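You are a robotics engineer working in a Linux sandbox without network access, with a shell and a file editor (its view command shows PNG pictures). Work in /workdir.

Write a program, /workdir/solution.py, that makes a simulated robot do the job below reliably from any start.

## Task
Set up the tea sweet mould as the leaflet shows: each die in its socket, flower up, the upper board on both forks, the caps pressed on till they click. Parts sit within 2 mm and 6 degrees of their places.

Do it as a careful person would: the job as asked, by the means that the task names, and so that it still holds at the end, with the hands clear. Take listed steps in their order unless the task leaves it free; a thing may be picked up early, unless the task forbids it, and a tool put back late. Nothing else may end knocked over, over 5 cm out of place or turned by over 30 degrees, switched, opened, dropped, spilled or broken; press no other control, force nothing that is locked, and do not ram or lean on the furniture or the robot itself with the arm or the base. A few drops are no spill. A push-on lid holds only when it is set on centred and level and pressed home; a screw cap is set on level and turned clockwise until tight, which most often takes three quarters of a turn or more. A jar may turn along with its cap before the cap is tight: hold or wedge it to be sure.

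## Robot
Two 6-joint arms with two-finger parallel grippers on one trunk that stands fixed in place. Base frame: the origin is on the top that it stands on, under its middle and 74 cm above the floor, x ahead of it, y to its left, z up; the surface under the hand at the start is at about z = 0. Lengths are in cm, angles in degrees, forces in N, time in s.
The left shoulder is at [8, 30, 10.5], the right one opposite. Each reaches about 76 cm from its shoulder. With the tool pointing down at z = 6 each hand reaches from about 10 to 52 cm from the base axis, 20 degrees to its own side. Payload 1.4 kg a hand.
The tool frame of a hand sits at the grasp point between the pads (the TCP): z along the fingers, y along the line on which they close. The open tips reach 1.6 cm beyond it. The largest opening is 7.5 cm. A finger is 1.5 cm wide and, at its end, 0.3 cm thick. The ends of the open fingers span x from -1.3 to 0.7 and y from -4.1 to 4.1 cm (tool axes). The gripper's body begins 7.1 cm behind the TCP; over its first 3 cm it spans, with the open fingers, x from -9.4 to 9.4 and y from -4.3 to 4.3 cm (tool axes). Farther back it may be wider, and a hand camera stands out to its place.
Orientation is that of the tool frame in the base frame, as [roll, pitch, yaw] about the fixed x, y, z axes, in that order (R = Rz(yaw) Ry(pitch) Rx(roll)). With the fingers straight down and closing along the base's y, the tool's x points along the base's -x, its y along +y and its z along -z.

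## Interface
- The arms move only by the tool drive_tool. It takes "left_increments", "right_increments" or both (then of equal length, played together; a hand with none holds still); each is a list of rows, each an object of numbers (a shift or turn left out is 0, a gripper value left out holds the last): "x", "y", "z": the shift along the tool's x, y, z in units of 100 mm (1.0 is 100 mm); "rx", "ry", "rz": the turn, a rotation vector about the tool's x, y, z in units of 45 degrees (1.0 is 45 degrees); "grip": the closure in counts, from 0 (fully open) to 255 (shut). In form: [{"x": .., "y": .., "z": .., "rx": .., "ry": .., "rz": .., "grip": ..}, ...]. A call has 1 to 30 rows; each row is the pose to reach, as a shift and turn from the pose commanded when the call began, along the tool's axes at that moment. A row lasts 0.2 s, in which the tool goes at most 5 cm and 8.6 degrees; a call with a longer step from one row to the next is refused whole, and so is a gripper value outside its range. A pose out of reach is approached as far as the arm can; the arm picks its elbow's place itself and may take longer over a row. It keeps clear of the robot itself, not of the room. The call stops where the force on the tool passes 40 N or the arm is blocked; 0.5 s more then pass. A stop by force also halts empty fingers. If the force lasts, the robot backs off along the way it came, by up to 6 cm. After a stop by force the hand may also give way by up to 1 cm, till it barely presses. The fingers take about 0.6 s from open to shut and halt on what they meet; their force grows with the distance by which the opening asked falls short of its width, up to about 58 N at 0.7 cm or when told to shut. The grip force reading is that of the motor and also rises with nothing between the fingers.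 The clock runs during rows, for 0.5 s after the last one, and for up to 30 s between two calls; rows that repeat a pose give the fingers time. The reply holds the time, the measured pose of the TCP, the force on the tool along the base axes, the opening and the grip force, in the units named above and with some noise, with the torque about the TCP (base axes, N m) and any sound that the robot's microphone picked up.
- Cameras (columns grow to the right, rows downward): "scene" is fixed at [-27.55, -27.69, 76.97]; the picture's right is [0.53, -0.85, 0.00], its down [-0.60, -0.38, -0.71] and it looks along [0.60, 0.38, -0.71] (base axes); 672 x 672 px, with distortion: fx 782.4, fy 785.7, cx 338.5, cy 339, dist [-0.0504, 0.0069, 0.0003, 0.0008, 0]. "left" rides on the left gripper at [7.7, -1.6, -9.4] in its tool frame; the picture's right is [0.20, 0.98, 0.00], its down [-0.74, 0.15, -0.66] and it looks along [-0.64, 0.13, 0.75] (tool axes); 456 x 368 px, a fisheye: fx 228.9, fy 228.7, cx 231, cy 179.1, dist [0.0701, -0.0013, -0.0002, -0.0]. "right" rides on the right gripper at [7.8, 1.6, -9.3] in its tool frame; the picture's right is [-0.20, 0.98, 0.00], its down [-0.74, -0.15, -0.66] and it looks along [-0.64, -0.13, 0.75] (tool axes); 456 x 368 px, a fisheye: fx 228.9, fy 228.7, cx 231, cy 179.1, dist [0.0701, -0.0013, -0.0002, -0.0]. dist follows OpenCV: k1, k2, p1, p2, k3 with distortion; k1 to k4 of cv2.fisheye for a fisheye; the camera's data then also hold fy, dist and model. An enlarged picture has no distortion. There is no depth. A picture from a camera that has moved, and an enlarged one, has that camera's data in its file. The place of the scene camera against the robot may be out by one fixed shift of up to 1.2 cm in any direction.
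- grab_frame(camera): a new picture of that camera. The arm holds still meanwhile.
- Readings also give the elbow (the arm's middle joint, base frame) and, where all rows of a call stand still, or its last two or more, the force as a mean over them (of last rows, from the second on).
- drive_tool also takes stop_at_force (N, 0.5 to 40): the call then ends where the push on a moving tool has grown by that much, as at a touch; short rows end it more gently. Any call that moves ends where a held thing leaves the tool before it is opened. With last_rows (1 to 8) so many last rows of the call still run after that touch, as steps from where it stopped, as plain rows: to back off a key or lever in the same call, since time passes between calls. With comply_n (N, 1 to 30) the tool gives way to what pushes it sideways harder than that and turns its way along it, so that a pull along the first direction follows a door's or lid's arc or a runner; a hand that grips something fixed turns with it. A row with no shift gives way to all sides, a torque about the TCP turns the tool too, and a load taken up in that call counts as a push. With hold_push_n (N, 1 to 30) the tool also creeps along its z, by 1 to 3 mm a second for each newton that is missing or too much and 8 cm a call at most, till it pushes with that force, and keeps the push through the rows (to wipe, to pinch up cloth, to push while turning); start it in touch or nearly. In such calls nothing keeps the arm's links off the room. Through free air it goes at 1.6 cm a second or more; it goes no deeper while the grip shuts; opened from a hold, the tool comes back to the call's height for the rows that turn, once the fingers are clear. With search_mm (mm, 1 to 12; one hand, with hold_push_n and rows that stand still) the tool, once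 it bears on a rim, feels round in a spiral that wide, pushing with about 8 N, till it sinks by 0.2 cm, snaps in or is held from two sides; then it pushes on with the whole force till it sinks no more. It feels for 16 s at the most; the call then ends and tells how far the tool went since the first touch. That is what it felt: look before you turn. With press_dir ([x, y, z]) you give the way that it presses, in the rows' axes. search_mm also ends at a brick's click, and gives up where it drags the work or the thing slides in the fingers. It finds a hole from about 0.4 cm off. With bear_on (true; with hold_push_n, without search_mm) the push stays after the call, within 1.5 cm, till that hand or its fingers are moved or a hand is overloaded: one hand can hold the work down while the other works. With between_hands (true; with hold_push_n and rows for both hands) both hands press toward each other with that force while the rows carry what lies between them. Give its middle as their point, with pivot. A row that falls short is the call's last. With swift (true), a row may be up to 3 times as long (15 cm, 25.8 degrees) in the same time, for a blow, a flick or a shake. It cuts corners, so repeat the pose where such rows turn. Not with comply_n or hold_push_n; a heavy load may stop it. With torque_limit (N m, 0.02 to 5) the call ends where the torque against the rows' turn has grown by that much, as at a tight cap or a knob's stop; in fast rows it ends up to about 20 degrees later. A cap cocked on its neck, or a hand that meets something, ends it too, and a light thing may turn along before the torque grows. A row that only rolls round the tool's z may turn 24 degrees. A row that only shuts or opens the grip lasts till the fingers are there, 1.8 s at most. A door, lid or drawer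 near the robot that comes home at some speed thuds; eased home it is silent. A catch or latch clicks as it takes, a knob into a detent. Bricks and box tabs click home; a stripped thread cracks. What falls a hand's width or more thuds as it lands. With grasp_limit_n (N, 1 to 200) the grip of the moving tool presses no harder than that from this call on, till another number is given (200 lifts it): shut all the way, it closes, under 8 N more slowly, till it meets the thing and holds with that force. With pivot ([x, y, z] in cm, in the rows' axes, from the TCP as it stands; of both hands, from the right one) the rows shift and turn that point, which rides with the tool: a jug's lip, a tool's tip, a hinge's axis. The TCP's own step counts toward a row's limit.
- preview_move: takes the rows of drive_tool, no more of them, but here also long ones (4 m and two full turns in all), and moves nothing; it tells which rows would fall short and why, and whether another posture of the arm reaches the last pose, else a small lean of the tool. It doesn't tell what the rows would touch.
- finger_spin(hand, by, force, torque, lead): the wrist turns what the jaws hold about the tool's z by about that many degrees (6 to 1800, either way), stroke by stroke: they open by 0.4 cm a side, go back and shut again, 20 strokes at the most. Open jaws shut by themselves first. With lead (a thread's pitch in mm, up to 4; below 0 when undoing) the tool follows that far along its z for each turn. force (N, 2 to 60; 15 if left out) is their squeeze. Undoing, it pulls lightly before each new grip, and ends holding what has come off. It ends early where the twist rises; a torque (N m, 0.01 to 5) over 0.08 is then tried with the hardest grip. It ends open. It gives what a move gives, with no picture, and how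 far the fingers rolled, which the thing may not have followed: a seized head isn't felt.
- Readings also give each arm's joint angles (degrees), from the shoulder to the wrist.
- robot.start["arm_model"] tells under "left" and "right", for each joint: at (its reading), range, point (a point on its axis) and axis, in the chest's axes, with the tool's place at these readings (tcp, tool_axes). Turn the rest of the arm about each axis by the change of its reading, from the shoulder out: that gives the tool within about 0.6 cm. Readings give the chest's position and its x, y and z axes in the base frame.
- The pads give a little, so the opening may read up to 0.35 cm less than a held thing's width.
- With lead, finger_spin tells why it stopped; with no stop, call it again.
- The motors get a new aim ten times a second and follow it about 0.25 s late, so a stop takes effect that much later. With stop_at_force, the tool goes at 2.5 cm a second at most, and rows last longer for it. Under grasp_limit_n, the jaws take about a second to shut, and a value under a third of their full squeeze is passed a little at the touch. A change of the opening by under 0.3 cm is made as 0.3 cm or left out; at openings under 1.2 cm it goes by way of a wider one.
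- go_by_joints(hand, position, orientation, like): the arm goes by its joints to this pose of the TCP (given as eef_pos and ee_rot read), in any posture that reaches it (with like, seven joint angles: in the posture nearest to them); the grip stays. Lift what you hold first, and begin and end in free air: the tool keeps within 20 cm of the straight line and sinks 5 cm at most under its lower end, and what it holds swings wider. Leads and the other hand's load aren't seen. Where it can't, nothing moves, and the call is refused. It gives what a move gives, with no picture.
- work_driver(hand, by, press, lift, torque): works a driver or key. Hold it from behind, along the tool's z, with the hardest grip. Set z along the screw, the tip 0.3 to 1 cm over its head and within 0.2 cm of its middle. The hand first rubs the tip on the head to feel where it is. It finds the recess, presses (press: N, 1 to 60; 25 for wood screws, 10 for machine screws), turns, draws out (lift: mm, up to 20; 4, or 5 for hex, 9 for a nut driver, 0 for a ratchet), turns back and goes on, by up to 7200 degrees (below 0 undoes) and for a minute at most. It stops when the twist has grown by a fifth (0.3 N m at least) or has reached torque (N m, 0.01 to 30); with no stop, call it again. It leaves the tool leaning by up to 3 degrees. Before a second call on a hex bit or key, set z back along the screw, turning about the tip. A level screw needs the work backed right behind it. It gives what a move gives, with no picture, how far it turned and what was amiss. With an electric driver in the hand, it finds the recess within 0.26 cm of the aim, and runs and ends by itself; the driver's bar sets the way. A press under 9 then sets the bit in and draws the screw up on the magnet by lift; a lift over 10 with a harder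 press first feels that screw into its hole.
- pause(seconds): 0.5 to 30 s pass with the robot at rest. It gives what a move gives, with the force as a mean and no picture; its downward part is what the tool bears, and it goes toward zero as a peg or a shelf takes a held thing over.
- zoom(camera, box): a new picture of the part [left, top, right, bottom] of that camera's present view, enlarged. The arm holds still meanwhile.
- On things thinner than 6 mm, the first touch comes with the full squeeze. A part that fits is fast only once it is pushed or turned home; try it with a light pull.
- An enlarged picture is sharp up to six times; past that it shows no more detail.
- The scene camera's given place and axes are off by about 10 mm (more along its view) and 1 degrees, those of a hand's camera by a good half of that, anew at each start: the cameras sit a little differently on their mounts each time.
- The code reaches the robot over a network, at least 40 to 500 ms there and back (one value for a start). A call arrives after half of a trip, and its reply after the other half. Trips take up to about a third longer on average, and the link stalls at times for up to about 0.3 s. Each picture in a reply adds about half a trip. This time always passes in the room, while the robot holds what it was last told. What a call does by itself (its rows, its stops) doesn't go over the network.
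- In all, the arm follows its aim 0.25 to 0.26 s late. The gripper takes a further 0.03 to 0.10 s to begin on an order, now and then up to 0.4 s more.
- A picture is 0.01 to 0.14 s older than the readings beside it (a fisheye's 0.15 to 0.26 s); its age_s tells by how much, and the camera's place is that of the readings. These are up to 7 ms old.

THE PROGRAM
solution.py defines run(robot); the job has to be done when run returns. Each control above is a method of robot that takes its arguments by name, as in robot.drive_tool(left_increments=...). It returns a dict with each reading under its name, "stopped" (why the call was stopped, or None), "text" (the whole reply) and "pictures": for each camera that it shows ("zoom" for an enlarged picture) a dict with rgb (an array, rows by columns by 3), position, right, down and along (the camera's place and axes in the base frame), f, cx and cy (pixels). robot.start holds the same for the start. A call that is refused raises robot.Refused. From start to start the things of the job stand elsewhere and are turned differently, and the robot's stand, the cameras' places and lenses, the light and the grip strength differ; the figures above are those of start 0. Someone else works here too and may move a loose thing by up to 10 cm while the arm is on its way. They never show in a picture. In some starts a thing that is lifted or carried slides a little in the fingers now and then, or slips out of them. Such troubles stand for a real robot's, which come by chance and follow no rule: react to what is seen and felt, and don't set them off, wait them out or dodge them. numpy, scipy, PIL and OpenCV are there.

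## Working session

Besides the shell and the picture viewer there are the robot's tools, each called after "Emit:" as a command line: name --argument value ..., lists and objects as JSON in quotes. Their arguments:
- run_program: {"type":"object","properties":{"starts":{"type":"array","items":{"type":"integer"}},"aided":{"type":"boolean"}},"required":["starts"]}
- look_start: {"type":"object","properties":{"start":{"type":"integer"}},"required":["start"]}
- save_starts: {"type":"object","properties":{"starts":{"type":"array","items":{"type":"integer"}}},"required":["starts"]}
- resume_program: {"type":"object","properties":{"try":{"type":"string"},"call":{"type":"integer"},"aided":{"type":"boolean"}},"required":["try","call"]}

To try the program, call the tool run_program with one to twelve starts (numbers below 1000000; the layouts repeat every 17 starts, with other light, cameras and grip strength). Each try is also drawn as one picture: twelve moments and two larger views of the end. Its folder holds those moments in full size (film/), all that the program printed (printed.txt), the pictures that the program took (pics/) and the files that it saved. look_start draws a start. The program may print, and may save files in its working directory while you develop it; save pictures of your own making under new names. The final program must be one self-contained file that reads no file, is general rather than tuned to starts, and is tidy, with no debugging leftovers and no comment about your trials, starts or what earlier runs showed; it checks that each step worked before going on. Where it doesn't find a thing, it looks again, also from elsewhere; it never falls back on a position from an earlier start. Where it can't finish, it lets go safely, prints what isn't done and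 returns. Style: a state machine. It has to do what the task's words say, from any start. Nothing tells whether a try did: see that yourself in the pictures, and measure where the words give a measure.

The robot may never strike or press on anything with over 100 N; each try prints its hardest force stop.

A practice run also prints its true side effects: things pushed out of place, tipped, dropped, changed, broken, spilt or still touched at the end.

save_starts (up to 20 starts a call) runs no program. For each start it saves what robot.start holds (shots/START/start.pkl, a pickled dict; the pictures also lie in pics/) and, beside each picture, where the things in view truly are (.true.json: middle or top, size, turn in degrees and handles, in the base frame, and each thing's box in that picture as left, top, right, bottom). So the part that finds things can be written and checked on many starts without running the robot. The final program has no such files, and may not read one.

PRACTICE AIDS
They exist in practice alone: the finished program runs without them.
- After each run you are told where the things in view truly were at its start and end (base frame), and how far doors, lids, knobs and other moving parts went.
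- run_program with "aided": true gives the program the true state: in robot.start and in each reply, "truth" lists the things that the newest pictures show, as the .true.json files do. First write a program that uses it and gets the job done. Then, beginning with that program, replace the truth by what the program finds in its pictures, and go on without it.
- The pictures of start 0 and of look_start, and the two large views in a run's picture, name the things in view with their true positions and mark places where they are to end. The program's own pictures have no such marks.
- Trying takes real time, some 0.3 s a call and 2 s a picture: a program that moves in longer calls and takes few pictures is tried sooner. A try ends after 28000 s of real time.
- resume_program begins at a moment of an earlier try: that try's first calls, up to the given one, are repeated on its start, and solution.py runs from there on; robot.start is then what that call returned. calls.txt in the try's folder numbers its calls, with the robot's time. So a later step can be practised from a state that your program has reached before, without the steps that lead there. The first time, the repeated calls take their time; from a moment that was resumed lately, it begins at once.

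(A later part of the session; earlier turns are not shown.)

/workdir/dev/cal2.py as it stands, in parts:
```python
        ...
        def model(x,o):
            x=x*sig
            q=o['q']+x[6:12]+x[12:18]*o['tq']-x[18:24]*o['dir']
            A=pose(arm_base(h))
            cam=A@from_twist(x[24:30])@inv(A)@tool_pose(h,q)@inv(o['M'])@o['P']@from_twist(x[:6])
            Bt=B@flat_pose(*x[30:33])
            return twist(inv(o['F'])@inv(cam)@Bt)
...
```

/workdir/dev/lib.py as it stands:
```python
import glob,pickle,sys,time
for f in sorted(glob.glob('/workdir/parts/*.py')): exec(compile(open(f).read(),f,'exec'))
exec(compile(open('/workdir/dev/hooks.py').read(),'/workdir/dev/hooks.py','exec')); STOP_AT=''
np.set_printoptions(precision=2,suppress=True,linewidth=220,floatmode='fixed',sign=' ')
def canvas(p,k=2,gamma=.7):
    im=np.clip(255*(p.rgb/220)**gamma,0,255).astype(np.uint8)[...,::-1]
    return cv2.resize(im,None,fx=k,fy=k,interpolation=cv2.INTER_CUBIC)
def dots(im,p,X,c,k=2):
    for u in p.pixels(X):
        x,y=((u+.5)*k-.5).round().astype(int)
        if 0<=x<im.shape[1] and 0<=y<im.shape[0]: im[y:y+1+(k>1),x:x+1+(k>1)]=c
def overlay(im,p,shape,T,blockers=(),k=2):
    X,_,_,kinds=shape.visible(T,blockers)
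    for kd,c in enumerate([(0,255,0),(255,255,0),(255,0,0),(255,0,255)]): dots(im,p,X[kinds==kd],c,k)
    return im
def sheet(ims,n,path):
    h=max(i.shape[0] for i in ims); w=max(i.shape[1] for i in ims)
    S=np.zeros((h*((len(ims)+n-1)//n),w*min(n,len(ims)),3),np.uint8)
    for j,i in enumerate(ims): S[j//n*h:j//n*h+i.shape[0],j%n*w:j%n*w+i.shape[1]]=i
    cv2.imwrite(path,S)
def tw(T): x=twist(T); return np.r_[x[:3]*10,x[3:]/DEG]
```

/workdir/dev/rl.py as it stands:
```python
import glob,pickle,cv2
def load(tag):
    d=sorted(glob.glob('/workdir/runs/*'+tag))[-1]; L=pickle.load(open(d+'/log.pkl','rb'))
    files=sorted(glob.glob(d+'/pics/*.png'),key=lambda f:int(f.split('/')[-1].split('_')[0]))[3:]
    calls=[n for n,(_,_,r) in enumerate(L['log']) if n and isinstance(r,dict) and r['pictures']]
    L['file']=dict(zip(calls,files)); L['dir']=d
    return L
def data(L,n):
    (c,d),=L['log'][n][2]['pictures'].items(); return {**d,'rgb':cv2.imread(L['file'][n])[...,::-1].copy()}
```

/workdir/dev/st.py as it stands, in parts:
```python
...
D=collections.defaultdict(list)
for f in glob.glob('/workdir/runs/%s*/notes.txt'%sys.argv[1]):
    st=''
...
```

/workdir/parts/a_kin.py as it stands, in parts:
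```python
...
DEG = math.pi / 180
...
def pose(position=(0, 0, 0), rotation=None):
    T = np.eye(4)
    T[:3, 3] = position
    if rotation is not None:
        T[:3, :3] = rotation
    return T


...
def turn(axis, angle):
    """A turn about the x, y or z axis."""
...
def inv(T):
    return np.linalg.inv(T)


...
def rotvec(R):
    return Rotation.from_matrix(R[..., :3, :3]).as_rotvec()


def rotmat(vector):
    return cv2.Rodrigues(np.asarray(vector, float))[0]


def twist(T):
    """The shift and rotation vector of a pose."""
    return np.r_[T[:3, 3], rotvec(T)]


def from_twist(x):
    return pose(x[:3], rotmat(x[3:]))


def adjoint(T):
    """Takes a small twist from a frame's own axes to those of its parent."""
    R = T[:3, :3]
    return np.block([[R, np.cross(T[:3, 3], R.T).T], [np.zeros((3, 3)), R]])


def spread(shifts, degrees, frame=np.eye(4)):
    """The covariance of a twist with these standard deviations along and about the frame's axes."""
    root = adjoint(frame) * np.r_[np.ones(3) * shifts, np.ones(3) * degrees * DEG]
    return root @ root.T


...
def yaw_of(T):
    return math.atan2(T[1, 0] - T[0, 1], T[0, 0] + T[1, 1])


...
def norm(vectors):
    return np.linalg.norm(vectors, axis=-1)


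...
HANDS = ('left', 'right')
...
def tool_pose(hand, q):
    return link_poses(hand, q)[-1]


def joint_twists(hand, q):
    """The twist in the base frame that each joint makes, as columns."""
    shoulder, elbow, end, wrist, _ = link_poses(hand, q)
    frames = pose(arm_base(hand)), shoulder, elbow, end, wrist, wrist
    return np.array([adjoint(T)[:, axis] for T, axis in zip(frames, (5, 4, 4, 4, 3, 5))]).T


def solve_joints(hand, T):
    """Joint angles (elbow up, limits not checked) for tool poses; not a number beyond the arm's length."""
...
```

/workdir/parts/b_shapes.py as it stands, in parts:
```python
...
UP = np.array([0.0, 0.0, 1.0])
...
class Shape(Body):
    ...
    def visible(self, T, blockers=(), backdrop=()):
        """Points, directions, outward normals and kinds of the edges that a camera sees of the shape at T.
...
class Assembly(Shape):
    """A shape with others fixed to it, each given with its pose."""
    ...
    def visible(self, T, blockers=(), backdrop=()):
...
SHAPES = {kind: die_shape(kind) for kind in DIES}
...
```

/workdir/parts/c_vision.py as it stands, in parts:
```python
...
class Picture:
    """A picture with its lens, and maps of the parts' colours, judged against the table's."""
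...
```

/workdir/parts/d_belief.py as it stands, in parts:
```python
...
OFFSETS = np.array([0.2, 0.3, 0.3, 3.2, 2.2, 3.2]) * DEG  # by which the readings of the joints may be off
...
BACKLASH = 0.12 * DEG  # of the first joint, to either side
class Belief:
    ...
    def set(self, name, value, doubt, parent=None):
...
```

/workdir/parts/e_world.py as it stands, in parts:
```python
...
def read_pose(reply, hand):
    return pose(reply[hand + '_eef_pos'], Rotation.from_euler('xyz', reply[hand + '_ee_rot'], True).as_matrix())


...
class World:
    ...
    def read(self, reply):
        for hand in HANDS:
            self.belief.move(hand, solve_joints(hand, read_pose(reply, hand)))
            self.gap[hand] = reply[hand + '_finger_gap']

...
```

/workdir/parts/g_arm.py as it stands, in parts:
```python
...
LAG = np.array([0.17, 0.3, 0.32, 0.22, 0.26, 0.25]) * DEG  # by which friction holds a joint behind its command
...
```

View /tmp/a.png

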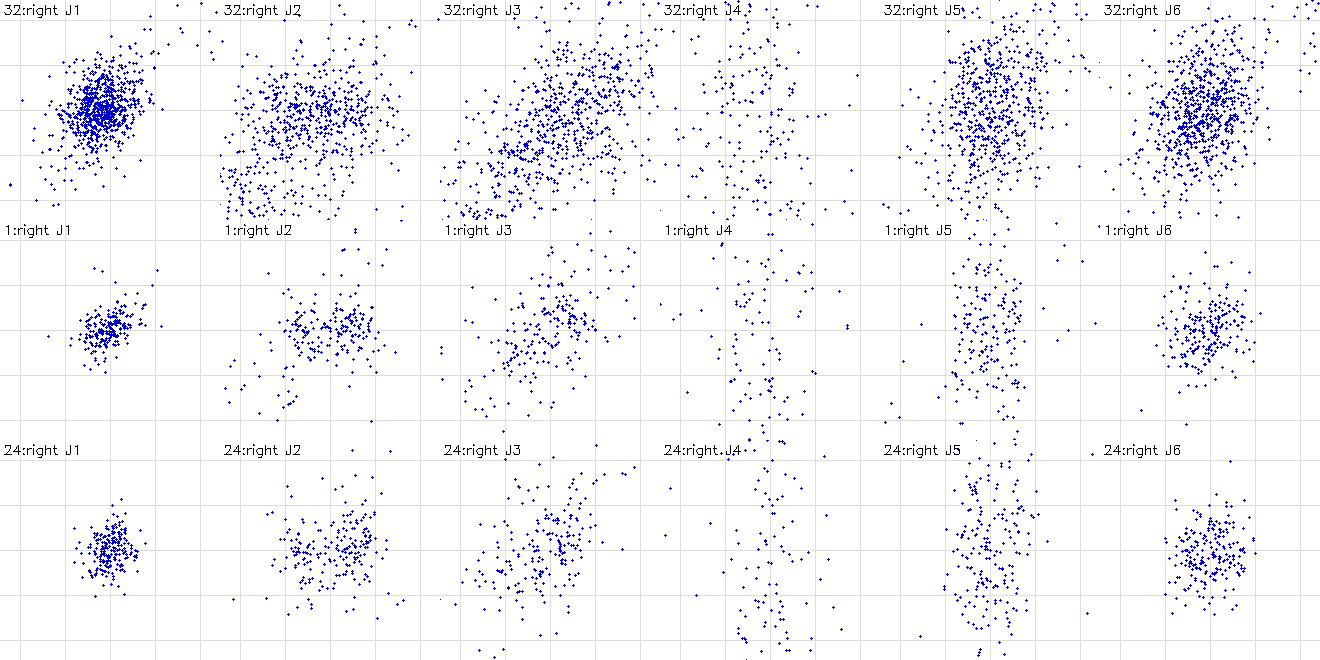

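```bash
cd /workdir/dev && python - <<'E'
from lib import *
D=pickle.load(open('/tmp/lag.pkl','rb'))
Z=np.array([(r['q1']-r['q0'])/DEG for T in D for r in T if abs(r['c'][-1]-r['c'][0]).max()<1e-6 and r['state'] in('approach','prepare')])
print(len(Z),Z.std(0))
E=[];Q=[];W=[]
for T in D:
    for r in T:
        c=r['c']
        if r['state'] in('survey','approach','inspect') and not r['bad'] and r['gf']<3 and (abs(c[-1]-c[max(-5,-len(c))])>1*DEG).all():
            s=np.sign(c[-1]-c[max(-5,-len(c))]); E.append((c[-1]-r['q1'])/DEG); Q.append(s); W.append(r['q1'])
E,Q,W=map(np.array,(E,Q,W)); d=(E*Q).mean(0); R=E-d*Q; print(len(E),'d',d,'mean',R.mean(0),'sd',R.std(0)); print(np.corrcoef(R.T))
X=np.array([tw(pose(-tool_pose('left',q)[:3,3])@tool_pose('left',q+r*DEG)@inv(tool_pose('left',q))@pose(tool_pose('left',q)[:3,3])) for q,r in zip(W,R)]); print(X.std(0)); print(np.corrcoef(X.T))
for lo,hi in((20,60),(60,90),(90,120),(120,180)):
    m=(W[:,2]>lo*DEG)&(W[:,2]<hi*DEG); print(lo,m.sum(),R[m].std(0),X[m].std(0))
E
```

```text
213 [ 0.10  0.11  0.22  0.17  0.14  0.15]
109 d [ 0.21  0.27  0.21  0.22  0.27  0.26] mean [-0.02  0.01  0.04 -0.07 -0.00 -0.04] sd [ 0.19  0.25  0.35  0.23  0.19  0.24]
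[[ 1.00 -0.05  0.03  0.04  0.46  0.69]
 [-0.05  1.00 -0.85  0.48 -0.02 -0.03]
 [ 0.03 -0.85  1.00 -0.70 -0.01  0.02]
 [ 0.04  0.48 -0.70  1.00  0.17  0.12]
 [ 0.46 -0.02 -0.01  0.17  1.00  0.43]
 [ 0.69 -0.03  0.02  0.12  0.43  1.00]]
[ 0.84  1.11  0.76  0.16  0.17  0.17]
[[ 1.00 -0.01  0.12 -0.08 -0.28  0.13]
 [-0.01  1.00 -0.14  0.26  0.15  0.18]
 [ 0.12 -0.14  1.00  0.08 -0.30 -0.08]
 [-0.08  0.26  0.08  1.00  0.03  0.06]
 [-0.28  0.15 -0.30  0.03  1.00 -0.10]
 [ 0.13  0.18 -0.08  0.06 -0.10  1.00]]
20 9 [ 0.14  0.27  0.45  0.26  0.18  0.10] [ 0.83  1.16  0.99  0.19  0.17  0.10]
60 42 [ 0.18  0.28  0.46  0.29  0.21  0.25] [ 0.93  1.18  0.88  0.16  0.17  0.17]
90 54 [ 0.21  0.20  0.21  0.16  0.18  0.26] [ 0.77  1.01  0.58  0.14  0.17  0.19]
120 4 [ 0.17  0.31  0.12  0.18  0.05  0.03] [ 0.44  1.19  0.65  0.02  0.11  0.16]
```

```bash
cd /workdir/dev && cat > lag5.py <<'E'
from lib import *
D=pickle.load(open('/tmp/lag.pkl','rb'))
R=[r for T in D for r in T if not r['bad'] and not (r['gf']>5 and abs(r['gap']-5.6)<.3) and abs(r['F'][2])<2.5 and (r['state'] in('approach','prepare','survey','inspect') or r['state']=='take' and r['gf']<3) and norm(r['c'][-1]-r['c'][-2])<1e-6 and norm(r['c'][-1]-r['q1'])<3*DEG]
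print(len(R)); rng=np.random.default_rng(0); N=150
for r in R:
    q=r['q1']; r['Ji']=inv(adjoint(pose(-tool_pose('left',q)[:3,3]))@joint_twists('left',q))
Z=rng.normal(size=(8,N,6))
def ll(mode,sp,sr,d,rho=0):
    S=[];
    z=Z.copy()
    for i in range(1,8): z[i]=rho*z[i-1]+math.sqrt(1-rho*rho)*Z[i]
    z=z*np.repeat((sp,sr*DEG),3)
    for r in R:
        c=r['c']; q=r['q0']
        for ci in c[1:-8]: q=np.clip(q,ci-d,ci+d)
        nz=z@r['Ji'].T
        for i,ci in enumerate(c[1:][-8:]): q=np.clip(q,ci+nz[i]-d,ci+nz[i]+d)
        v=q.var(0)+(0.05*DEG)**2; S.append(-2.5*np.log(1+(r['q1']-q.mean(0))**2/v/4)-.5*np.log(v/DEG**2))
    return np.mean(S,0)
for rho in (0,.7,1):
  for sp,sr in((.08,.15),(.11,.22),(.15,.3)):
    for d in (.2,.3,.45): x=ll(0,sp,sr,d*DEG,rho); print(rho,sp,sr,d,x,'%.2f'%x.sum())
E
python lag5.py
```

```text
1084
0 0.08 0.15 0.2 [ 1.50  0.84  0.67  0.88  1.23  1.07] 6.18
0 0.08 0.15 0.3 [ 1.54  1.08  0.79  1.02  1.51  1.27] 7.21
0 0.08 0.15 0.45 [ 1.12  1.26  0.88  1.07  1.44  1.26] 7.04
0 0.11 0.22 0.2 [ 1.35  0.78  0.54  0.73  1.10  0.94] 5.44
0 0.11 0.22 0.3 [ 1.47  0.93  0.63  0.84  1.30  1.10] 6.27
0 0.11 0.22 0.45 [ 1.31  1.13  0.74  0.96  1.47  1.24] 6.83
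0 0.15 0.3 0.2 [ 1.14  0.64  0.34  0.52  0.94  0.76] 4.35
0 0.15 0.3 0.3 [ 1.27  0.74  0.41  0.61  1.08  0.87] 4.98
0 0.15 0.3 0.45 [ 1.31  0.90  0.51  0.73  1.26  1.02] 5.73
0.7 0.08 0.15 0.2 [ 1.52  0.99  0.72  0.92  1.35  1.17] 6.68
0.7 0.08 0.15 0.3 [ 1.48  1.18  0.82  1.02  1.51  1.30] 7.31
0.7 0.08 0.15 0.45 [ 1.03  1.22  0.84  0.99  1.32  1.17] 6.56
0.7 0.11 0.22 0.2 [ 1.34  0.83  0.54  0.73  1.13  0.98] 5.56
0.7 0.11 0.22 0.3 [ 1.41  0.97  0.62  0.81  1.30  1.12] 6.23
0.7 0.11 0.22 0.45 [ 1.19  1.09  0.69  0.87  1.35  1.17] 6.36
0.7 0.15 0.3 0.2 [ 1.10  0.63  0.33  0.50  0.91  0.76] 4.23
0.7 0.15 0.3 0.3 [ 1.20  0.73  0.38  0.57  1.03  0.87] 4.78
0.7 0.15 0.3 0.45 [ 1.20  0.85  0.45  0.64  1.17  0.97] 5.27
1 0.08 0.15 0.2 [ 1.52  1.13  0.78  0.96  1.44  1.26] 7.08
1 0.08 0.15 0.3 [ 1.36  1.22  0.81  0.98  1.43  1.25] 7.05
1 0.08 0.15 0.45 [ 0.82  1.12  0.73  0.84  1.06  0.94] 5.50
1 0.11 0.22 0.2 [ 1.37  0.95  0.57  0.74  1.25  1.09] 5.98
1 0.11 0.22 0.3 [ 1.33  1.03  0.61  0.79  1.30  1.13] 6.20
1 0.11 0.22 0.45 [ 0.99  1.04  0.60  0.76  1.17  1.03] 5.59
1 0.15 0.3 0.2 [ 1.15  0.72  0.33  0.50  1.01  0.86] 4.58
1 0.15 0.3 0.3 [ 1.19  0.79  0.37  0.54  1.09  0.92] 4.91
1 0.15 0.3 0.45 [ 1.05  0.84  0.39  0.56  1.10  0.94] 4.88
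```

```bash
cd /workdir/dev && sed -i '/^for rho/,$d' lag5.py && python - <<'E'
exec(open('lag5.py').read())
for rho in (0,.5,.8,1):
  for sp,sr in((.04,.08),(.05,.1),(.06,.12),(.08,.1),(.05,.14),(.08,.14)):
    ds=np.array([.15,.2,.25,.3,.35,.42,.5]); X=np.array([ll(0,sp,sr,d*DEG,rho) for d in ds]); print(rho,sp,sr,ds[X.argmax(0)],X.max(0),'%.2f'%X.max(0).sum())
E
```

```text
1084
0 0.04 0.08 [ 0.20  0.35  0.35  0.30  0.30  0.30] [ 1.52  1.14  0.80  0.98  1.48  1.20] 7.13
0 0.05 0.1 [ 0.20  0.35  0.35  0.30  0.30  0.30] [ 1.55  1.21  0.88  1.06  1.54  1.29] 7.53
0 0.06 0.12 [ 0.25  0.42  0.42  0.35  0.30  0.30] [ 1.57  1.25  0.90  1.09  1.56  1.31] 7.69
0 0.08 0.1 [ 0.25  0.42  0.42  0.35  0.30  0.35] [ 1.57  1.27  0.89  1.09  1.55  1.32] 7.68
0 0.05 0.14 [ 0.25  0.42  0.35  0.35  0.35  0.35] [ 1.56  1.25  0.89  1.09  1.57  1.33] 7.69
0 0.08 0.14 [ 0.25  0.42  0.42  0.42  0.35  0.35] [ 1.56  1.25  0.88  1.08  1.57  1.33] 7.68
0.5 0.04 0.08 [ 0.20  0.35  0.30  0.25  0.25  0.25] [ 1.56  1.19  0.85  1.02  1.51  1.25] 7.37
0.5 0.05 0.1 [ 0.20  0.35  0.35  0.30  0.30  0.30] [ 1.58  1.26  0.90  1.08  1.55  1.31] 7.68
0.5 0.06 0.12 [ 0.20  0.35  0.35  0.30  0.30  0.30] [ 1.58  1.27  0.91  1.09  1.56  1.34] 7.75
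0.5 0.08 0.1 [ 0.25  0.42  0.42  0.35  0.30  0.30] [ 1.56  1.26  0.88  1.09  1.55  1.33] 7.68
0.5 0.05 0.14 [ 0.20  0.35  0.35  0.30  0.30  0.30] [ 1.59  1.27  0.92  1.09  1.54  1.34] 7.74
0.5 0.08 0.14 [ 0.25  0.42  0.42  0.35  0.30  0.35] [ 1.55  1.25  0.87  1.06  1.54  1.32] 7.59
0.8 0.04 0.08 [ 0.20  0.30  0.30  0.25  0.25  0.25] [ 1.57  1.23  0.87  1.04  1.52  1.27] 7.49
0.8 0.05 0.1 [ 0.20  0.30  0.30  0.25  0.25  0.25] [ 1.59  1.27  0.92  1.08  1.55  1.32] 7.73
0.8 0.06 0.12 [ 0.20  0.35  0.35  0.30  0.30  0.25] [ 1.59  1.28  0.91  1.08  1.54  1.33] 7.73
0.8 0.08 0.1 [ 0.20  0.35  0.35  0.30  0.25  0.30] [ 1.55  1.27  0.88  1.07  1.54  1.32] 7.62
0.8 0.05 0.14 [ 0.20  0.35  0.30  0.30  0.30  0.30] [ 1.59  1.28  0.92  1.08  1.52  1.33] 7.73
0.8 0.08 0.14 [ 0.25  0.35  0.35  0.35  0.30  0.30] [ 1.53  1.24  0.85  1.03  1.52  1.31] 7.48
1 0.04 0.08 [ 0.15  0.30  0.25  0.20  0.20  0.20] [ 1.57  1.23  0.89  1.04  1.48  1.26] 7.48
1 0.05 0.1 [ 0.15  0.30  0.25  0.25  0.25  0.20] [ 1.59  1.28  0.91  1.07  1.50  1.31] 7.66
1 0.06 0.12 [ 0.15  0.30  0.25  0.25  0.25  0.20] [ 1.58  1.28  0.89  1.06  1.50  1.32] 7.62
1 0.08 0.1 [ 0.20  0.30  0.30  0.25  0.25  0.25] [ 1.54  1.26  0.85  1.03  1.50  1.31] 7.49
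1 0.05 0.14 [ 0.15  0.30  0.25  0.25  0.25  0.20] [ 1.58  1.28  0.90  1.05  1.48  1.31] 7.61
1 0.08 0.14 [ 0.20  0.30  0.30  0.25  0.25  0.25] [ 1.53  1.23  0.82  0.99  1.48  1.29] 7.33
```

```bash
cd /workdir/dev && cat > lag6.py <<'E'
from lib import *
D=pickle.load(open('/tmp/lag.pkl','rb'))
Q=np.array([r['q1'] for T in D for r in T if r['state']=='insert'][::3]); Q=np.tile(Q,(8,1)); N=len(Q)
J=np.array([adjoint(pose(-tool_pose('left',q)[:3,3]+3*UP))@joint_twists('left',q) for q in Q[:N//8]]); J=np.tile(J,(8,1,1)); Ji=inv(J)
mv=lambda A,x:np.einsum('nij,nj->ni',A,x)
def sim(alpha,k,w,mem,rows=3,rho=.7,rot=1):
    rng=np.random.default_rng(0); d=np.array([.2,.34,.34,.29,.28,.28])*DEG*rng.uniform(.7,1.3,(N,6)); bias=rng.normal(size=(N,6))*.07*DEG
    z=rng.normal(size=(N,6)); q=mv(Ji,np.tile([0,0,1.5,0,0,0],(N,1))); b=np.zeros((N,6)); side=np.zeros((N,6)); out=[]; done=np.zeros(N,bool)
    for n in range(5):
        x=mv(J,q); x[:,3:]*=rot; want=-mv(Ji,x); q0=q.copy()
        side=np.clip(mem*side+want/(w*DEG),-1,1)
        for s in [.5]+[1]*(rows-1):
            z=rho*z+math.sqrt(1-rho*rho)*rng.normal(size=(N,6))
            c=q0+s*want+LAG*k*side+b; a=c-bias+mv(Ji,z*np.repeat((.055,.11*DEG),3)); q=np.clip(q,a-d,a+d)
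        b=b+alpha*(q0+want-q)
        x=mv(J,q); e=norm(x[:,:3]*(1,1,.3))+1.0*abs(x[:,5]); out.append(e[~done].mean()*10); done|=e<.08
    return np.array(out),done.mean()
print('now',*sim(1,1,.04,1))
res=[]
for alpha in (0,.2,.35,.5):
  for k in (.6,.8,1,1.2):
    for w in (.04,.12,.25):
      for mem in (0,1):
        o,p=sim(alpha,k,w,mem); res.append((o.mean(),alpha,k,w,mem,o,round(p,2)))
for r in sorted(res)[:10]: print(*r)
for rows in (2,3,5,8): print(rows,*sim(.2,1,.12,0,rows),*sim(.2,.8,.12,0,rows))
E
python lag6.py
```

```text
now [ 0.83  1.30  1.36  1.47  1.54] 0.8693181818181818
0.8346138274886318 0.35 0.6 0.04 1 [ 0.82  0.79  0.79  0.91  0.86] 0.98
0.8415852700683631 0.2 0.6 0.12 0 [ 0.82  0.82  0.82  0.89  0.85] 0.97
0.8443198548394125 0.35 0.6 0.12 0 [ 0.82  0.78  0.79  0.94  0.89] 0.97
0.8457360565598367 0.35 0.6 0.04 0 [ 0.82  0.79  0.80  0.94  0.88] 0.97
0.8461684479298865 0.2 0.8 0.25 0 [ 0.81  0.82  0.84  0.89  0.87] 0.97
0.8469148027351311 0.5 0.6 0.04 0 [ 0.82  0.77  0.84  0.92  0.88] 0.98
0.8470764970183893 0.2 0.6 0.04 0 [ 0.82  0.82  0.82  0.90  0.86] 0.97
0.8476400823188831 0.5 0.6 0.12 0 [ 0.82  0.76  0.82  0.93  0.91] 0.98
0.850853063690241 0.2 0.6 0.04 1 [ 0.82  0.83  0.82  0.89  0.88] 0.97
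0.8522098561621887 0.35 0.6 0.12 1 [ 0.82  0.81  0.80  0.89  0.94] 0.97
2 [ 0.80  0.82  0.78  0.82  0.76] 0.9811602870813397 [ 0.81  0.84  0.80  0.81  0.82] 0.9712918660287081
3 [ 0.83  0.86  0.88  0.93  0.95] 0.9697966507177034 [ 0.81  0.82  0.83  0.91  0.91] 0.9715909090909091
5 [ 0.90  0.99  1.13  1.12  1.16] 0.923744019138756 [ 0.84  0.87  0.94  0.96  0.99] 0.965311004784689
8 [ 0.98  1.18  1.30  1.37  1.40] 0.8409090909090909 [ 0.90  1.02  1.10  1.13  1.13] 0.9186602870813397
```

```bash
cd /workdir/dev && cat > t5.py <<'E'
from lib import *
from rl import *
L=load('start32'); ims=[]
for fi,sn in((316,707),):
    r=L['refit'][fi]; P=[s for s in L['states'] if s[0]==sn][-1][2]
    A=Assembly(SHAPES['lower'],[(SHAPES[k.split()[0]],inv(P['lower board'])@T) for k,T in P.items() if 'die' in k or 'fork' in k])
    T=r['pose']@inv(P['upper board'])@P['lower board']
    for c in r['calls']:
        p=Picture(data(L,int(c.split('_')[0]))); im=canvas(p,2,.5); X=A.visible(T)[0]; dots(im,p,X,(0,255,0)); ims.append(im)
sheet(ims,2,'/tmp/a.png')
E
python t5.py; cd ..; ./n 32 | awk '$1>=672 && $1<=707' | cut -c1-150
```

```text
672 981s track lower board right 1.25 F297 q0.85 p0.60 e109 s43 [-1.3 -0.4 0.4 0.2 0.0 0.2]
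672 981s track fork 2 right 0.40 F298 q0.90 p0.00 e12 s44 [0.0 0.3 -0.0 0.1 -0.1 -0.2]
672 981s WIGGLED fork by the diamond die [-0.4 -1.2 0.8 -0.0 0.2 -0.3]
672 981s STATE release
676 986s track lower board right 1.15 F299 q0.89 p0.79 e132 s41 [3.5 0.5 -0.2 -0.1 -0.0 -0.0]
676 986s track fork 2 right 1.18 F300 q0.86 p0.00 e18 s43 [0.3 0.5 -0.2 0.4 -0.5 -1.1]
676 986s JUDGED fork by the diamond die True 0.33 [-0.2 -1.0 0.8 0.2 -0.0 -0.9]
676 986s STATE choose
676 986s STATE inspect
679 991s track lower board right 3.24 F301 q0.96 p0.88 e287 s30 [-3.1 -6.6 -0.8 -0.7 0.3 -0.2]
680 991s track round die right 0.76 F302 q0.98 p0.86 e43 s69 [-0.2 0.0 0.4 0.3 0.1 0.0]
680 991s JUDGED round die True 0.10 [-0.3 -0.0 0.1 0.1 0.1 0.1]
681 991s track square die right 0.67 F303 q0.97 p0.96 e20 s64 [-0.1 0.0 0.3 -0.3 0.2 0.0]
681 991s JUDGED square die True 0.06 [-0.0 -0.2 0.1 -0.1 0.0 -0.1]
682 991s track oval die right 0.85 F304 q0.98 p0.76 e30 s57 [0.2 -0.0 0.3 -0.3 -0.4 -0.2]
682 991s JUDGED oval die True 0.12 [-0.4 -0.2 0.1 0.1 0.0 0.1]
683 991s track fork 1 right 0.79 F305 q0.90 p0.00 e10 s64 [-0.0 0.2 -0.2 -0.3 -0.6 -0.2]
683 991s JUDGED fork by the round die True 0.32 [0.5 -0.3 -0.1 -0.0 -0.1 -0.3]
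686 998s track lower board right 1.92 F306 q0.96 p0.98 e119 s37 [2.7 2.5 0.2 0.4 -0.2 -0.3]
686 998s JUDGED oval die None 0.12 [-0.4 -0.2 0.1 0.1 0.0 0.1]
687 998s track hexagonal die right 0.74 F307 q0.96 p0.95 e18 s77 [0.2 0.1 0.4 0.0 -0.2 -0.2]
687 998s JUDGED hexagonal die True 0.14 [-0.4 -0.4 0.1 0.1 0.0 -0.2]
688 998s track diamond die right 0.83 F308 q0.96 p0.95 e21 s62 [0.1 0.0 0.7 -0.0 0.4 -0.2]
688 998s JUDGED diamond die True 0.20 [-0.4 -0.6 0.1 -0.0 0.1 -0.0]
689 998s track fork 2 right 1.00 F309 q0.87 p0.00 e26 s46 [0.2 0.1 -0.0 -0.3 -0.4 -0.5]
689 998s JUDGED fork by the diamond die True 0.13 [-0.1 -0.4 0.1 0.1 -0.0 -1.4]
689 998s STATE choose
689 998s PLAN upper board right 2.20 upper board 20.04
689 998s STATE approach
690 1002s travel right 2 [17.5 -0.3 115.6 44.7 19.9 62.9]
693 1005s track upper board right 3.68 F310 q0.99 p0.00 e99 s23 [-21.6 -20.7 3.5 0.0 -0.2 -0.9]
693 1005s track lower board right 1.39 F311 q0.81 p0.65 e102 s14 [-2.9 -3.9 -0.2 -0.1 0.1 -0.2]
693 1005s track cap 1 right 1.54 F312 q0.95 p0.00 e13 s10 [-0.6 0.0 -0.3 0.3 -0.6 -0.8]
696 1008s track upper board right 1.25 F313 q0.99 p0.00 e107 s23 [0.0 0.3 -0.1 -0.2 -0.1 -0.2]
697 1012s STATE take
698 1012s track upper board right 0.82 F314 q0.97 p0.00 e108 s28 [-0.1 0.4 -0.4 -0.2 -0.0 -0.1]
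698 1012s grasp error [-1.8 0.8 0.4 -0.2 -0.1 0.3]
699 1014s grasp error [1.5 -0.3 -0.5 0.2 -0.1 -0.2]
700 1015s grasp error [1.0 -0.0 -0.5 -0.0 0.2 -0.7]
701 1017s gap 5.56 5.60
704 1020s track upper board right 0.25 F315 q0.98 p0.00 e111 s28 [0.4 -0.4 0.0 -0.2 -0.1 -0.1]
704 1020s in hand [-1.1 -0.5 0.2 0.4 -0.4 0.6]
704 1020s STATE carry
704 1020s travel right 3 [26.9 32.1 59.6 68.5 19.5 64.5]
707 1024s track upper board right 1.11 F316 q0.99 p0.00 e102 s38 [0.3 0.1 0.1 -0.1 -0.1 0.1]
707 1024s STATE insert
```

View /tmp/a.png

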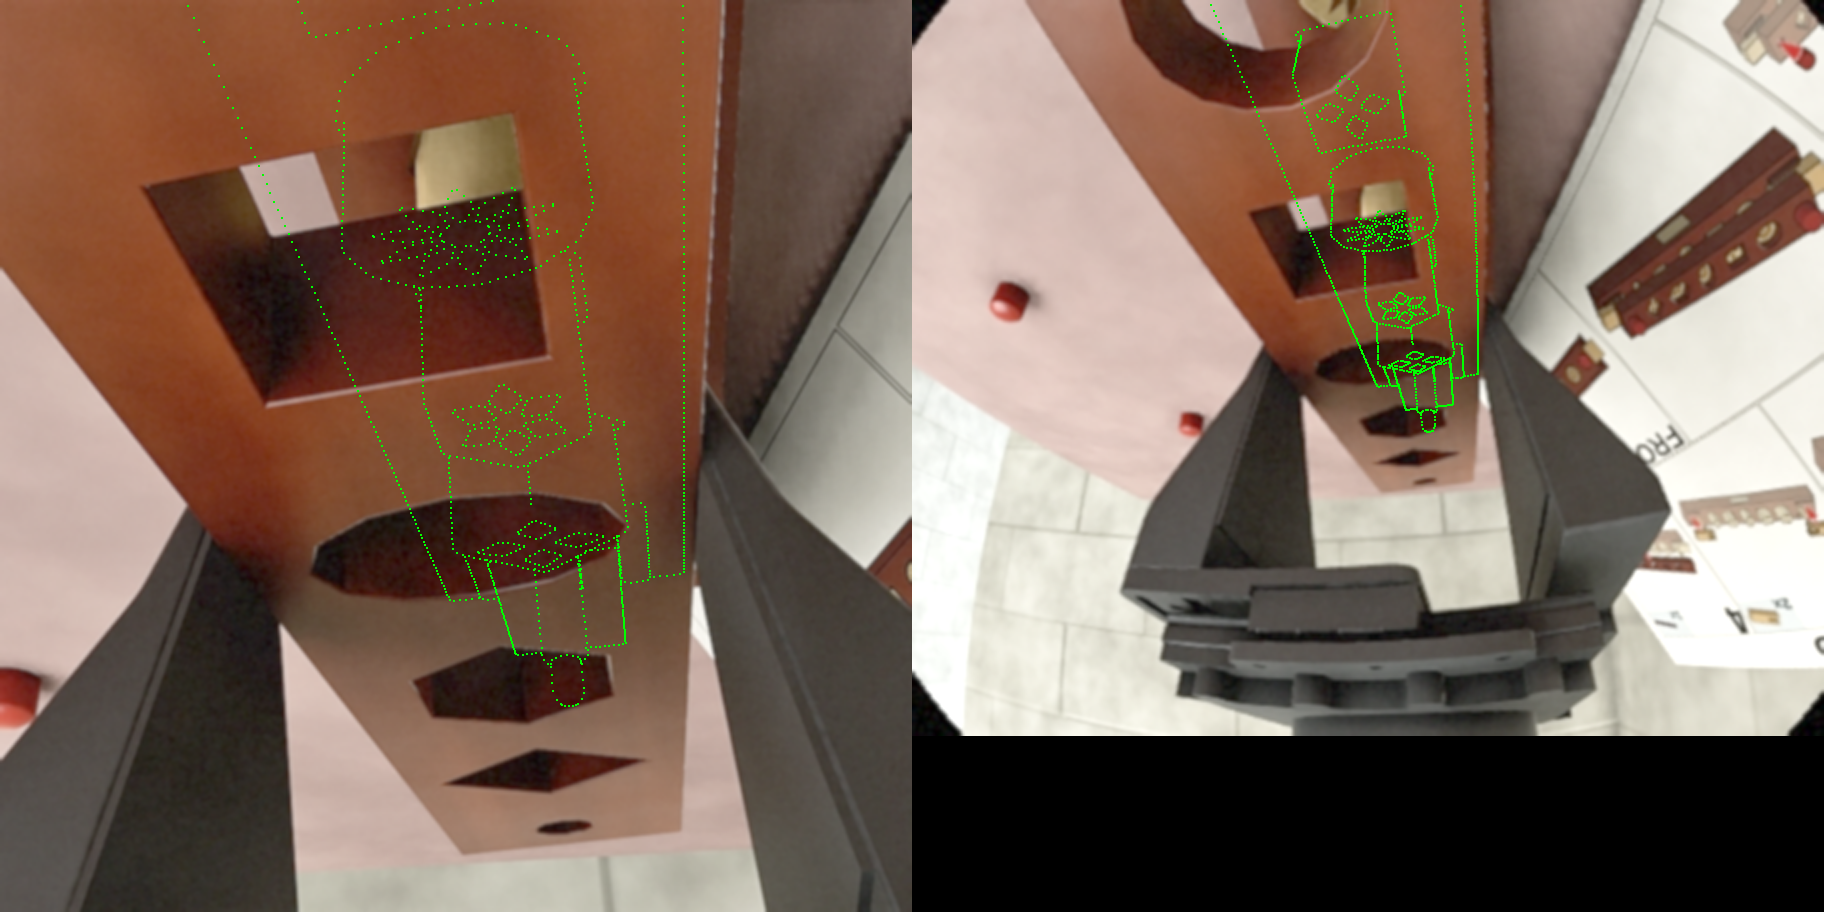

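```bash
cd /workdir/dev && ls . ../runs/018_start32 ../shots; cat rep.py
```

```text
.:
an1.py
an2.py
cal1.pkl
cal1.py
cal2.py
cal3.py
cm.py
col.py
col2.py
ed.py
exp1.py
exp2.py
exp3.py
exp4.py
exp_common.py
ext.py
fake.py
fing0.py
fing1.py
fv.py
fviews.pkl
hooks.py
k1.py
k2.py
keep
kin0.py
lag.py
lag2.py
lag3.py
lag4.py
lag5.py
lag6.py
lf0.py
lf1.py
lib.py
maps.py
meas0.py
meas1.py
meas2.py
meas3.py
mounts.pkl
mv.py
prev.pkl
rep.py
rep2.py
rep3.py
rep4.py
rep5.py
rep6.py
rep7.py
rep8.py
rf.py
rl.py
sc.py
st.py
stiff.py
t1.py
t3.py
t4.py
t5.py
tops.py
tops2.py
v1.py
v2.py
v3.py
v4.py
var1.py
var2.py
var3.py
why.py

../runs/018_start32:
calls.txt
film
film.png
log.pkl
notes.txt
pics
printed.txt
solution.py

../shots:
0
1
10
11
12
13
14
15
16
2
3
4
5
6
7
8
9
"""replay logged fits of static things through the belief"""
from lib import *
import re
class F:
    def __init__(s,r): s.pose=r['pose']; s.error=r['error']
    def miss(s,e): return twist(inv(e)@s.pose)
def replay(d,verbose=False,heal=0):
    L=pickle.load(open(d+'/log.pkl','rb')); st=L['log'][0][2]; b=Belief()
    cam={c:pose(p['position'],Rotation.from_matrix(np.array([p['right'],p['down'],p['along']]).T).as_matrix()) for c,p in st['pictures'].items()}
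    b.set('scene camera', cam['scene'], spread((0.9, 0.9, 1.3), 0.9))
    for h in HANDS:
        t=read_pose(st,h); b.add_arm(h,solve_joints(h,t)); b.set(h+' camera',inv(t)@cam[h],spread(.55,.4),h)
    n=0; S=[]
    for r in L['refit']:
        m=re.match(r'(\d+) \S+ (fingers|identify lower|track lower board) (\w+) .* q([\d.]+)',r['line'])
        if not m or float(m[4])<.6: continue
        while n<int(m[1]):
            n+=1; rep=L['log'][n][2]
            if isinstance(rep,dict) and 'left_eef_pos' in rep:
                for h in HANDS: b.move(h,solve_joints(h,read_pose(rep,h)))
        fr=m[3]+' camera'; f=F(r)
        if m[2]=='fingers': b.measure(m[3],fr,f,spread(.02,1)); continue
        if 'lower' not in b.value:
            T=b.pose(fr)@f.pose; T=flat_pose(*T[:2,3],yaw_of(T)); b.set('lower',T,level_doubt(T,5,20))
        s=b.surprise('lower',fr,f); S.append(s)
        if s>4.5:
            b.loosen('lower',level_doubt(b.pose('lower'),.8,2))
            if heal and m[3]!='scene': b.loosen(m[3]+' offsets',np.diag((heal*PLAY)**2))
        b.measure('lower',fr,f)
    print(d[-11:],'n>4.5: %d rms %.1f'%((np.array(S)>4.5).sum(),np.sqrt(np.mean(np.square(S)))),*(np.r_[b.value[h+' offsets'][3:]/DEG,b.value[h+' base'][:3,3]] for h in HANDS))
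    if verbose: print(' '.join('%.0f'%s for s in S))
if __name__=='__main__':
    np.set_printoptions(precision=1)
    for d in sorted(glob.glob('/workdir/runs/015*')): replay(d,d.endswith('t15'))
    replay('/workdir/runs/015_start15',True,4)
```

```bash
cd /workdir/dev && cat > bc.py <<'E'
"""batch calibration on logged fits"""
from lib import *
import re
from scipy.optimize import least_squares
def collect(d):
    L=pickle.load(open(d+'/log.pkl','rb')); st=L['log'][0][2]; lines=open(d+'/notes.txt').read().split('\n')
    cam={c:pose(p['position'],Rotation.from_matrix(np.array([p['right'],p['down'],p['along']]).T).as_matrix()) for c,p in st['pictures'].items()}
    Q={h:[] for h in HANDS}; S={h:[] for h in HANDS}
    for _,_,rep in L['log']:
        for h in HANDS:
            q=solve_joints(h,read_pose(rep,h)) if isinstance(rep,dict) and 'left_eef_pos' in rep else Q[h][-1]
            S[h].append(np.clip(S[h][-1]+(q-Q[h][-1])/(.15*DEG),-1,1) if Q[h] else np.zeros(6)); Q[h].append(q)
    out={h:dict(mount=inv(read_pose(st,h))@cam[h],obs=[],home=Q[h][0],hand=h,run=d[-11:]) for h in HANDS}; epoch={}; off=set()
    for l in lines:
        m=re.match(r'(\d+) \S+ +(PLAN|MOVED|GONE) (\S+ \S+)',l)
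        if m:
            if m[2]=='PLAN': cur=m[3]
            elif m[3]!='lower board' or state in('insert','press','release'): epoch[m[3]]=epoch.get(m[3],0)+1
        if 'STATE' in l: state=l.split()[-1]
        if 'WIGGLED' in l or 'SETBACK' in l: epoch['lower board']=epoch.get('lower board',0)+1
        if ' gap ' in l: off.add(cur)
        m=re.match(r'(\d+) \S+ (fingers|track \S+ \S+) (left|right) .*F(\d+) q([\d.]+)',l)
        if not m or float(m[5])<.7: continue
        r=L['refit'][int(m[4])]; h=m[3]; n=int(m[1]); name=m[2][6:]
        if m[2]=='fingers': out[h]['fingers']=(r['pose'],r['error']+spread(.02,1)); continue
        if name in off: continue
        out[h]['obs'].append(dict(n=n,q=Q[h][n],s=S[h][n],key=(name,epoch.get(name,0)),T=r['pose'],E=r['error']+spread(.03,.05),state=state))
    return list(out.values())
def tws(T): return np.c_[T[:,:3,3],rotvec(T)]
def fts(x): T=np.tile(np.eye(4),(len(x),1,1)); T[:,:3,3]=x[:,:3]; T[:,:3,:3]=Rotation.from_rotvec(x[:,3:]).as_matrix(); return T
def fit(A,model,sig):
    O=A['obs']; keys=sorted({o['key'] for o in O}); idx=np.array([keys.index(o['key']) for o in O]); q=np.array([o['q'] for o in O]); s=np.array([o['s'] for o in O])
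    T=np.array([o['T'] for o in O]); W=np.array([inv(np.linalg.cholesky(o['E'])) for o in O]); h=A['hand']; Wf=inv(np.linalg.cholesky(A['fingers'][1]))
    P=tool_pose(h,q)@A['mount']@T; x0=np.array([[*P[np.argmax(idx==k)][:2,3],yaw_of(P[np.argmax(idx==k)])] for k in range(len(keys))]); n=len(sig); ms=np.repeat((.7,.4*DEG),3)
    def res(x,raw=False):
        M=A['mount']@from_twist(x[n:n+6]*ms); o=(x0+x[n+6:].reshape(-1,3))[idx]; F=turn('z',o[:,2]); F[:,:2,3]=o[:,:2]
        e=tws(inv(F)@model(h,q,s,x[:n]*sig)@M@T); w=np.einsum('nij,nj->ni',W,e); r2=(w*w).sum(1,keepdims=True)
        if raw: return e,np.sqrt(r2[:,0])
        w=w*np.sqrt(12*np.log1p(r2/12)/r2)
        return np.r_[w.ravel(),Wf@twist(M@A['fingers'][0]),x[:n+6]]
    r=least_squares(res,np.zeros(n+6+3*len(keys)),max_nfev=25)
    return 2*r.cost,r.x[:n]*sig,res(r.x,True),r.x[n:n+6]*ms
def slack(q,s):
    d=np.zeros_like(q); d[:,0]=-BACKLASH*s[:,0]; d[:,1]=(.26+.41*np.sin(q[:,1]))*DEG; return d
S0=np.r_[2,2,2,.3*DEG,.3*DEG,.3*DEG,OFFSETS]
H={'H0':(lambda h,q,s,p:from_twist(p[:6])@tool_pose(h,q+p[6:12]+slack(q,s)),S0),
 'pre':(lambda h,q,s,p:pose(rotation=rotmat(p[3:6]))@tool_pose(h,np.nan_to_num(solve_joints(h,pose(p[:3])@tool_pose(h,q)))+p[6:12]+slack(q,s)),S0),
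 'tool':(lambda h,q,s,p:from_twist(p[:6])@tool_pose(h,q+p[6:12]+slack(q,s))@from_twist(p[12:]),np.r_[S0,2,2,2,3*DEG,3*DEG,3*DEG]),
 'wide':(lambda h,q,s,p:from_twist(p[:6])@tool_pose(h,q+p[6:12]+slack(q,s)),np.r_[2,2,2,[3*DEG]*9]),
 'gain':(lambda h,q,s,p:from_twist(p[:6])@tool_pose(h,q+p[6:12]+slack(q,s)+p[12:]*(q-q.mean(0))),np.r_[S0,[.02]*6]),
 'back':(lambda h,q,s,p:from_twist(p[:6])@tool_pose(h,q+p[6:12]+slack(q,s)+p[12:]*s),np.r_[S0,[.5*DEG]*6])}
if __name__=='__main__':
    AA=[a for d in sorted(glob.glob('/workdir/runs/018*')) for a in collect(d)]; pickle.dump(AA,open('/tmp/bc.pkl','wb'))
    for A in AA:
        if len(A['obs'])>40: print(A['run'],A['hand'],len(A['obs']),*['%s %.0f'%(k,fit(A,*v)[0]) for k,v in H.items()],fit(A,*H['H0'])[1][9:]/DEG,flush=True)
E
python bc.py
```

```text
/018_start1 right 108 H0 494 pre 493 tool 487 wide 489 gain 418 back 468 [ 0.72  0.25  1.80]
018_start15 right 124 H0 3151 pre 3288 tool 3143 wide 3131 gain 3048 back 3119 [11.47 -2.72 -1.43]
018_start19 left 58 H0 132 pre 130 tool 127 wide 125 gain 124 back 126 [-1.98  0.92  0.40]
018_start19 right 97 H0 318 pre 312 tool 314 wide 298 gain 304 back 301 [ 2.08  0.83 -2.37]
018_start24 right 102 H0 398 pre 393 tool 392 wide 378 gain 376 back 374 [ 1.00 -0.12 -1.52]
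018_start25 right 83 H0 347 pre 347 tool 344 wide 329 gain 320 back 321 [ 1.53 -0.58  0.02]
018_start27 left 85 H0 355 pre 350 tool 343 wide 339 gain 339 back 331 [ 3.90  0.81  1.20]
018_start28 left 68 H0 611 pre 604 tool 608 wide 601 gain 603 back 599 [ 1.23 -1.66  0.54]
018_start28 right 42 H0 145 pre 142 tool 143 wide 141 gain 136 back 136 [-0.97 -1.57  0.64]
018_start31 right 104 H0 372 pre 370 tool 370 wide 355 gain 357 back 338 [ 1.23  1.35 -0.57]
018_start32 right 166 H0 4100 pre 11539 tool 4022 wide 4009 gain 3870 back 4090 [10.92 -2.77 -1.91]
018_start33 left 62 H0 253 pre 251 tool 247 wide 221 gain 242 back 247 [ 2.14  0.61 -0.21]
018_start33 right 54 H0 171 pre 172 tool 168 wide 166 gain 157 back 169 [ 0.65 -1.25 -1.17]
/018_start4 left 51 H0 162 pre 158 tool 158 wide 158 gain 130 back 148 [-0.80  1.34  1.57]
/018_start4 right 73 H0 273 pre 272 tool 269 wide 264 gain 236 back 255 [-1.08  1.92 -0.68]Traceback (most recent call last):
  File "/workdir/dev/bc.py", line 55, in <module>
    if len(A['obs'])>40: print(A['run'],A['hand'],len(A['obs']),*['%s %.0f'%(k,fit(A,*v)[0]) for k,v in H.items()],fit(A,*H['H0'])[1][9:]/DEG,flush=True)
                                                                               ~~~^^^^^^
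  File "/workdir/dev/bc.py", line 33, in fit
    T=np.array([o['T'] for o in O]); W=np.array([inv(np.linalg.cholesky(o['E'])) for o in O]); h=A['hand']; Wf=inv(np.linalg.cholesky(A['fingers'][1]))
                                                                                                                                      ~^^^^^^^^^^^
KeyError: 'fingers'
```

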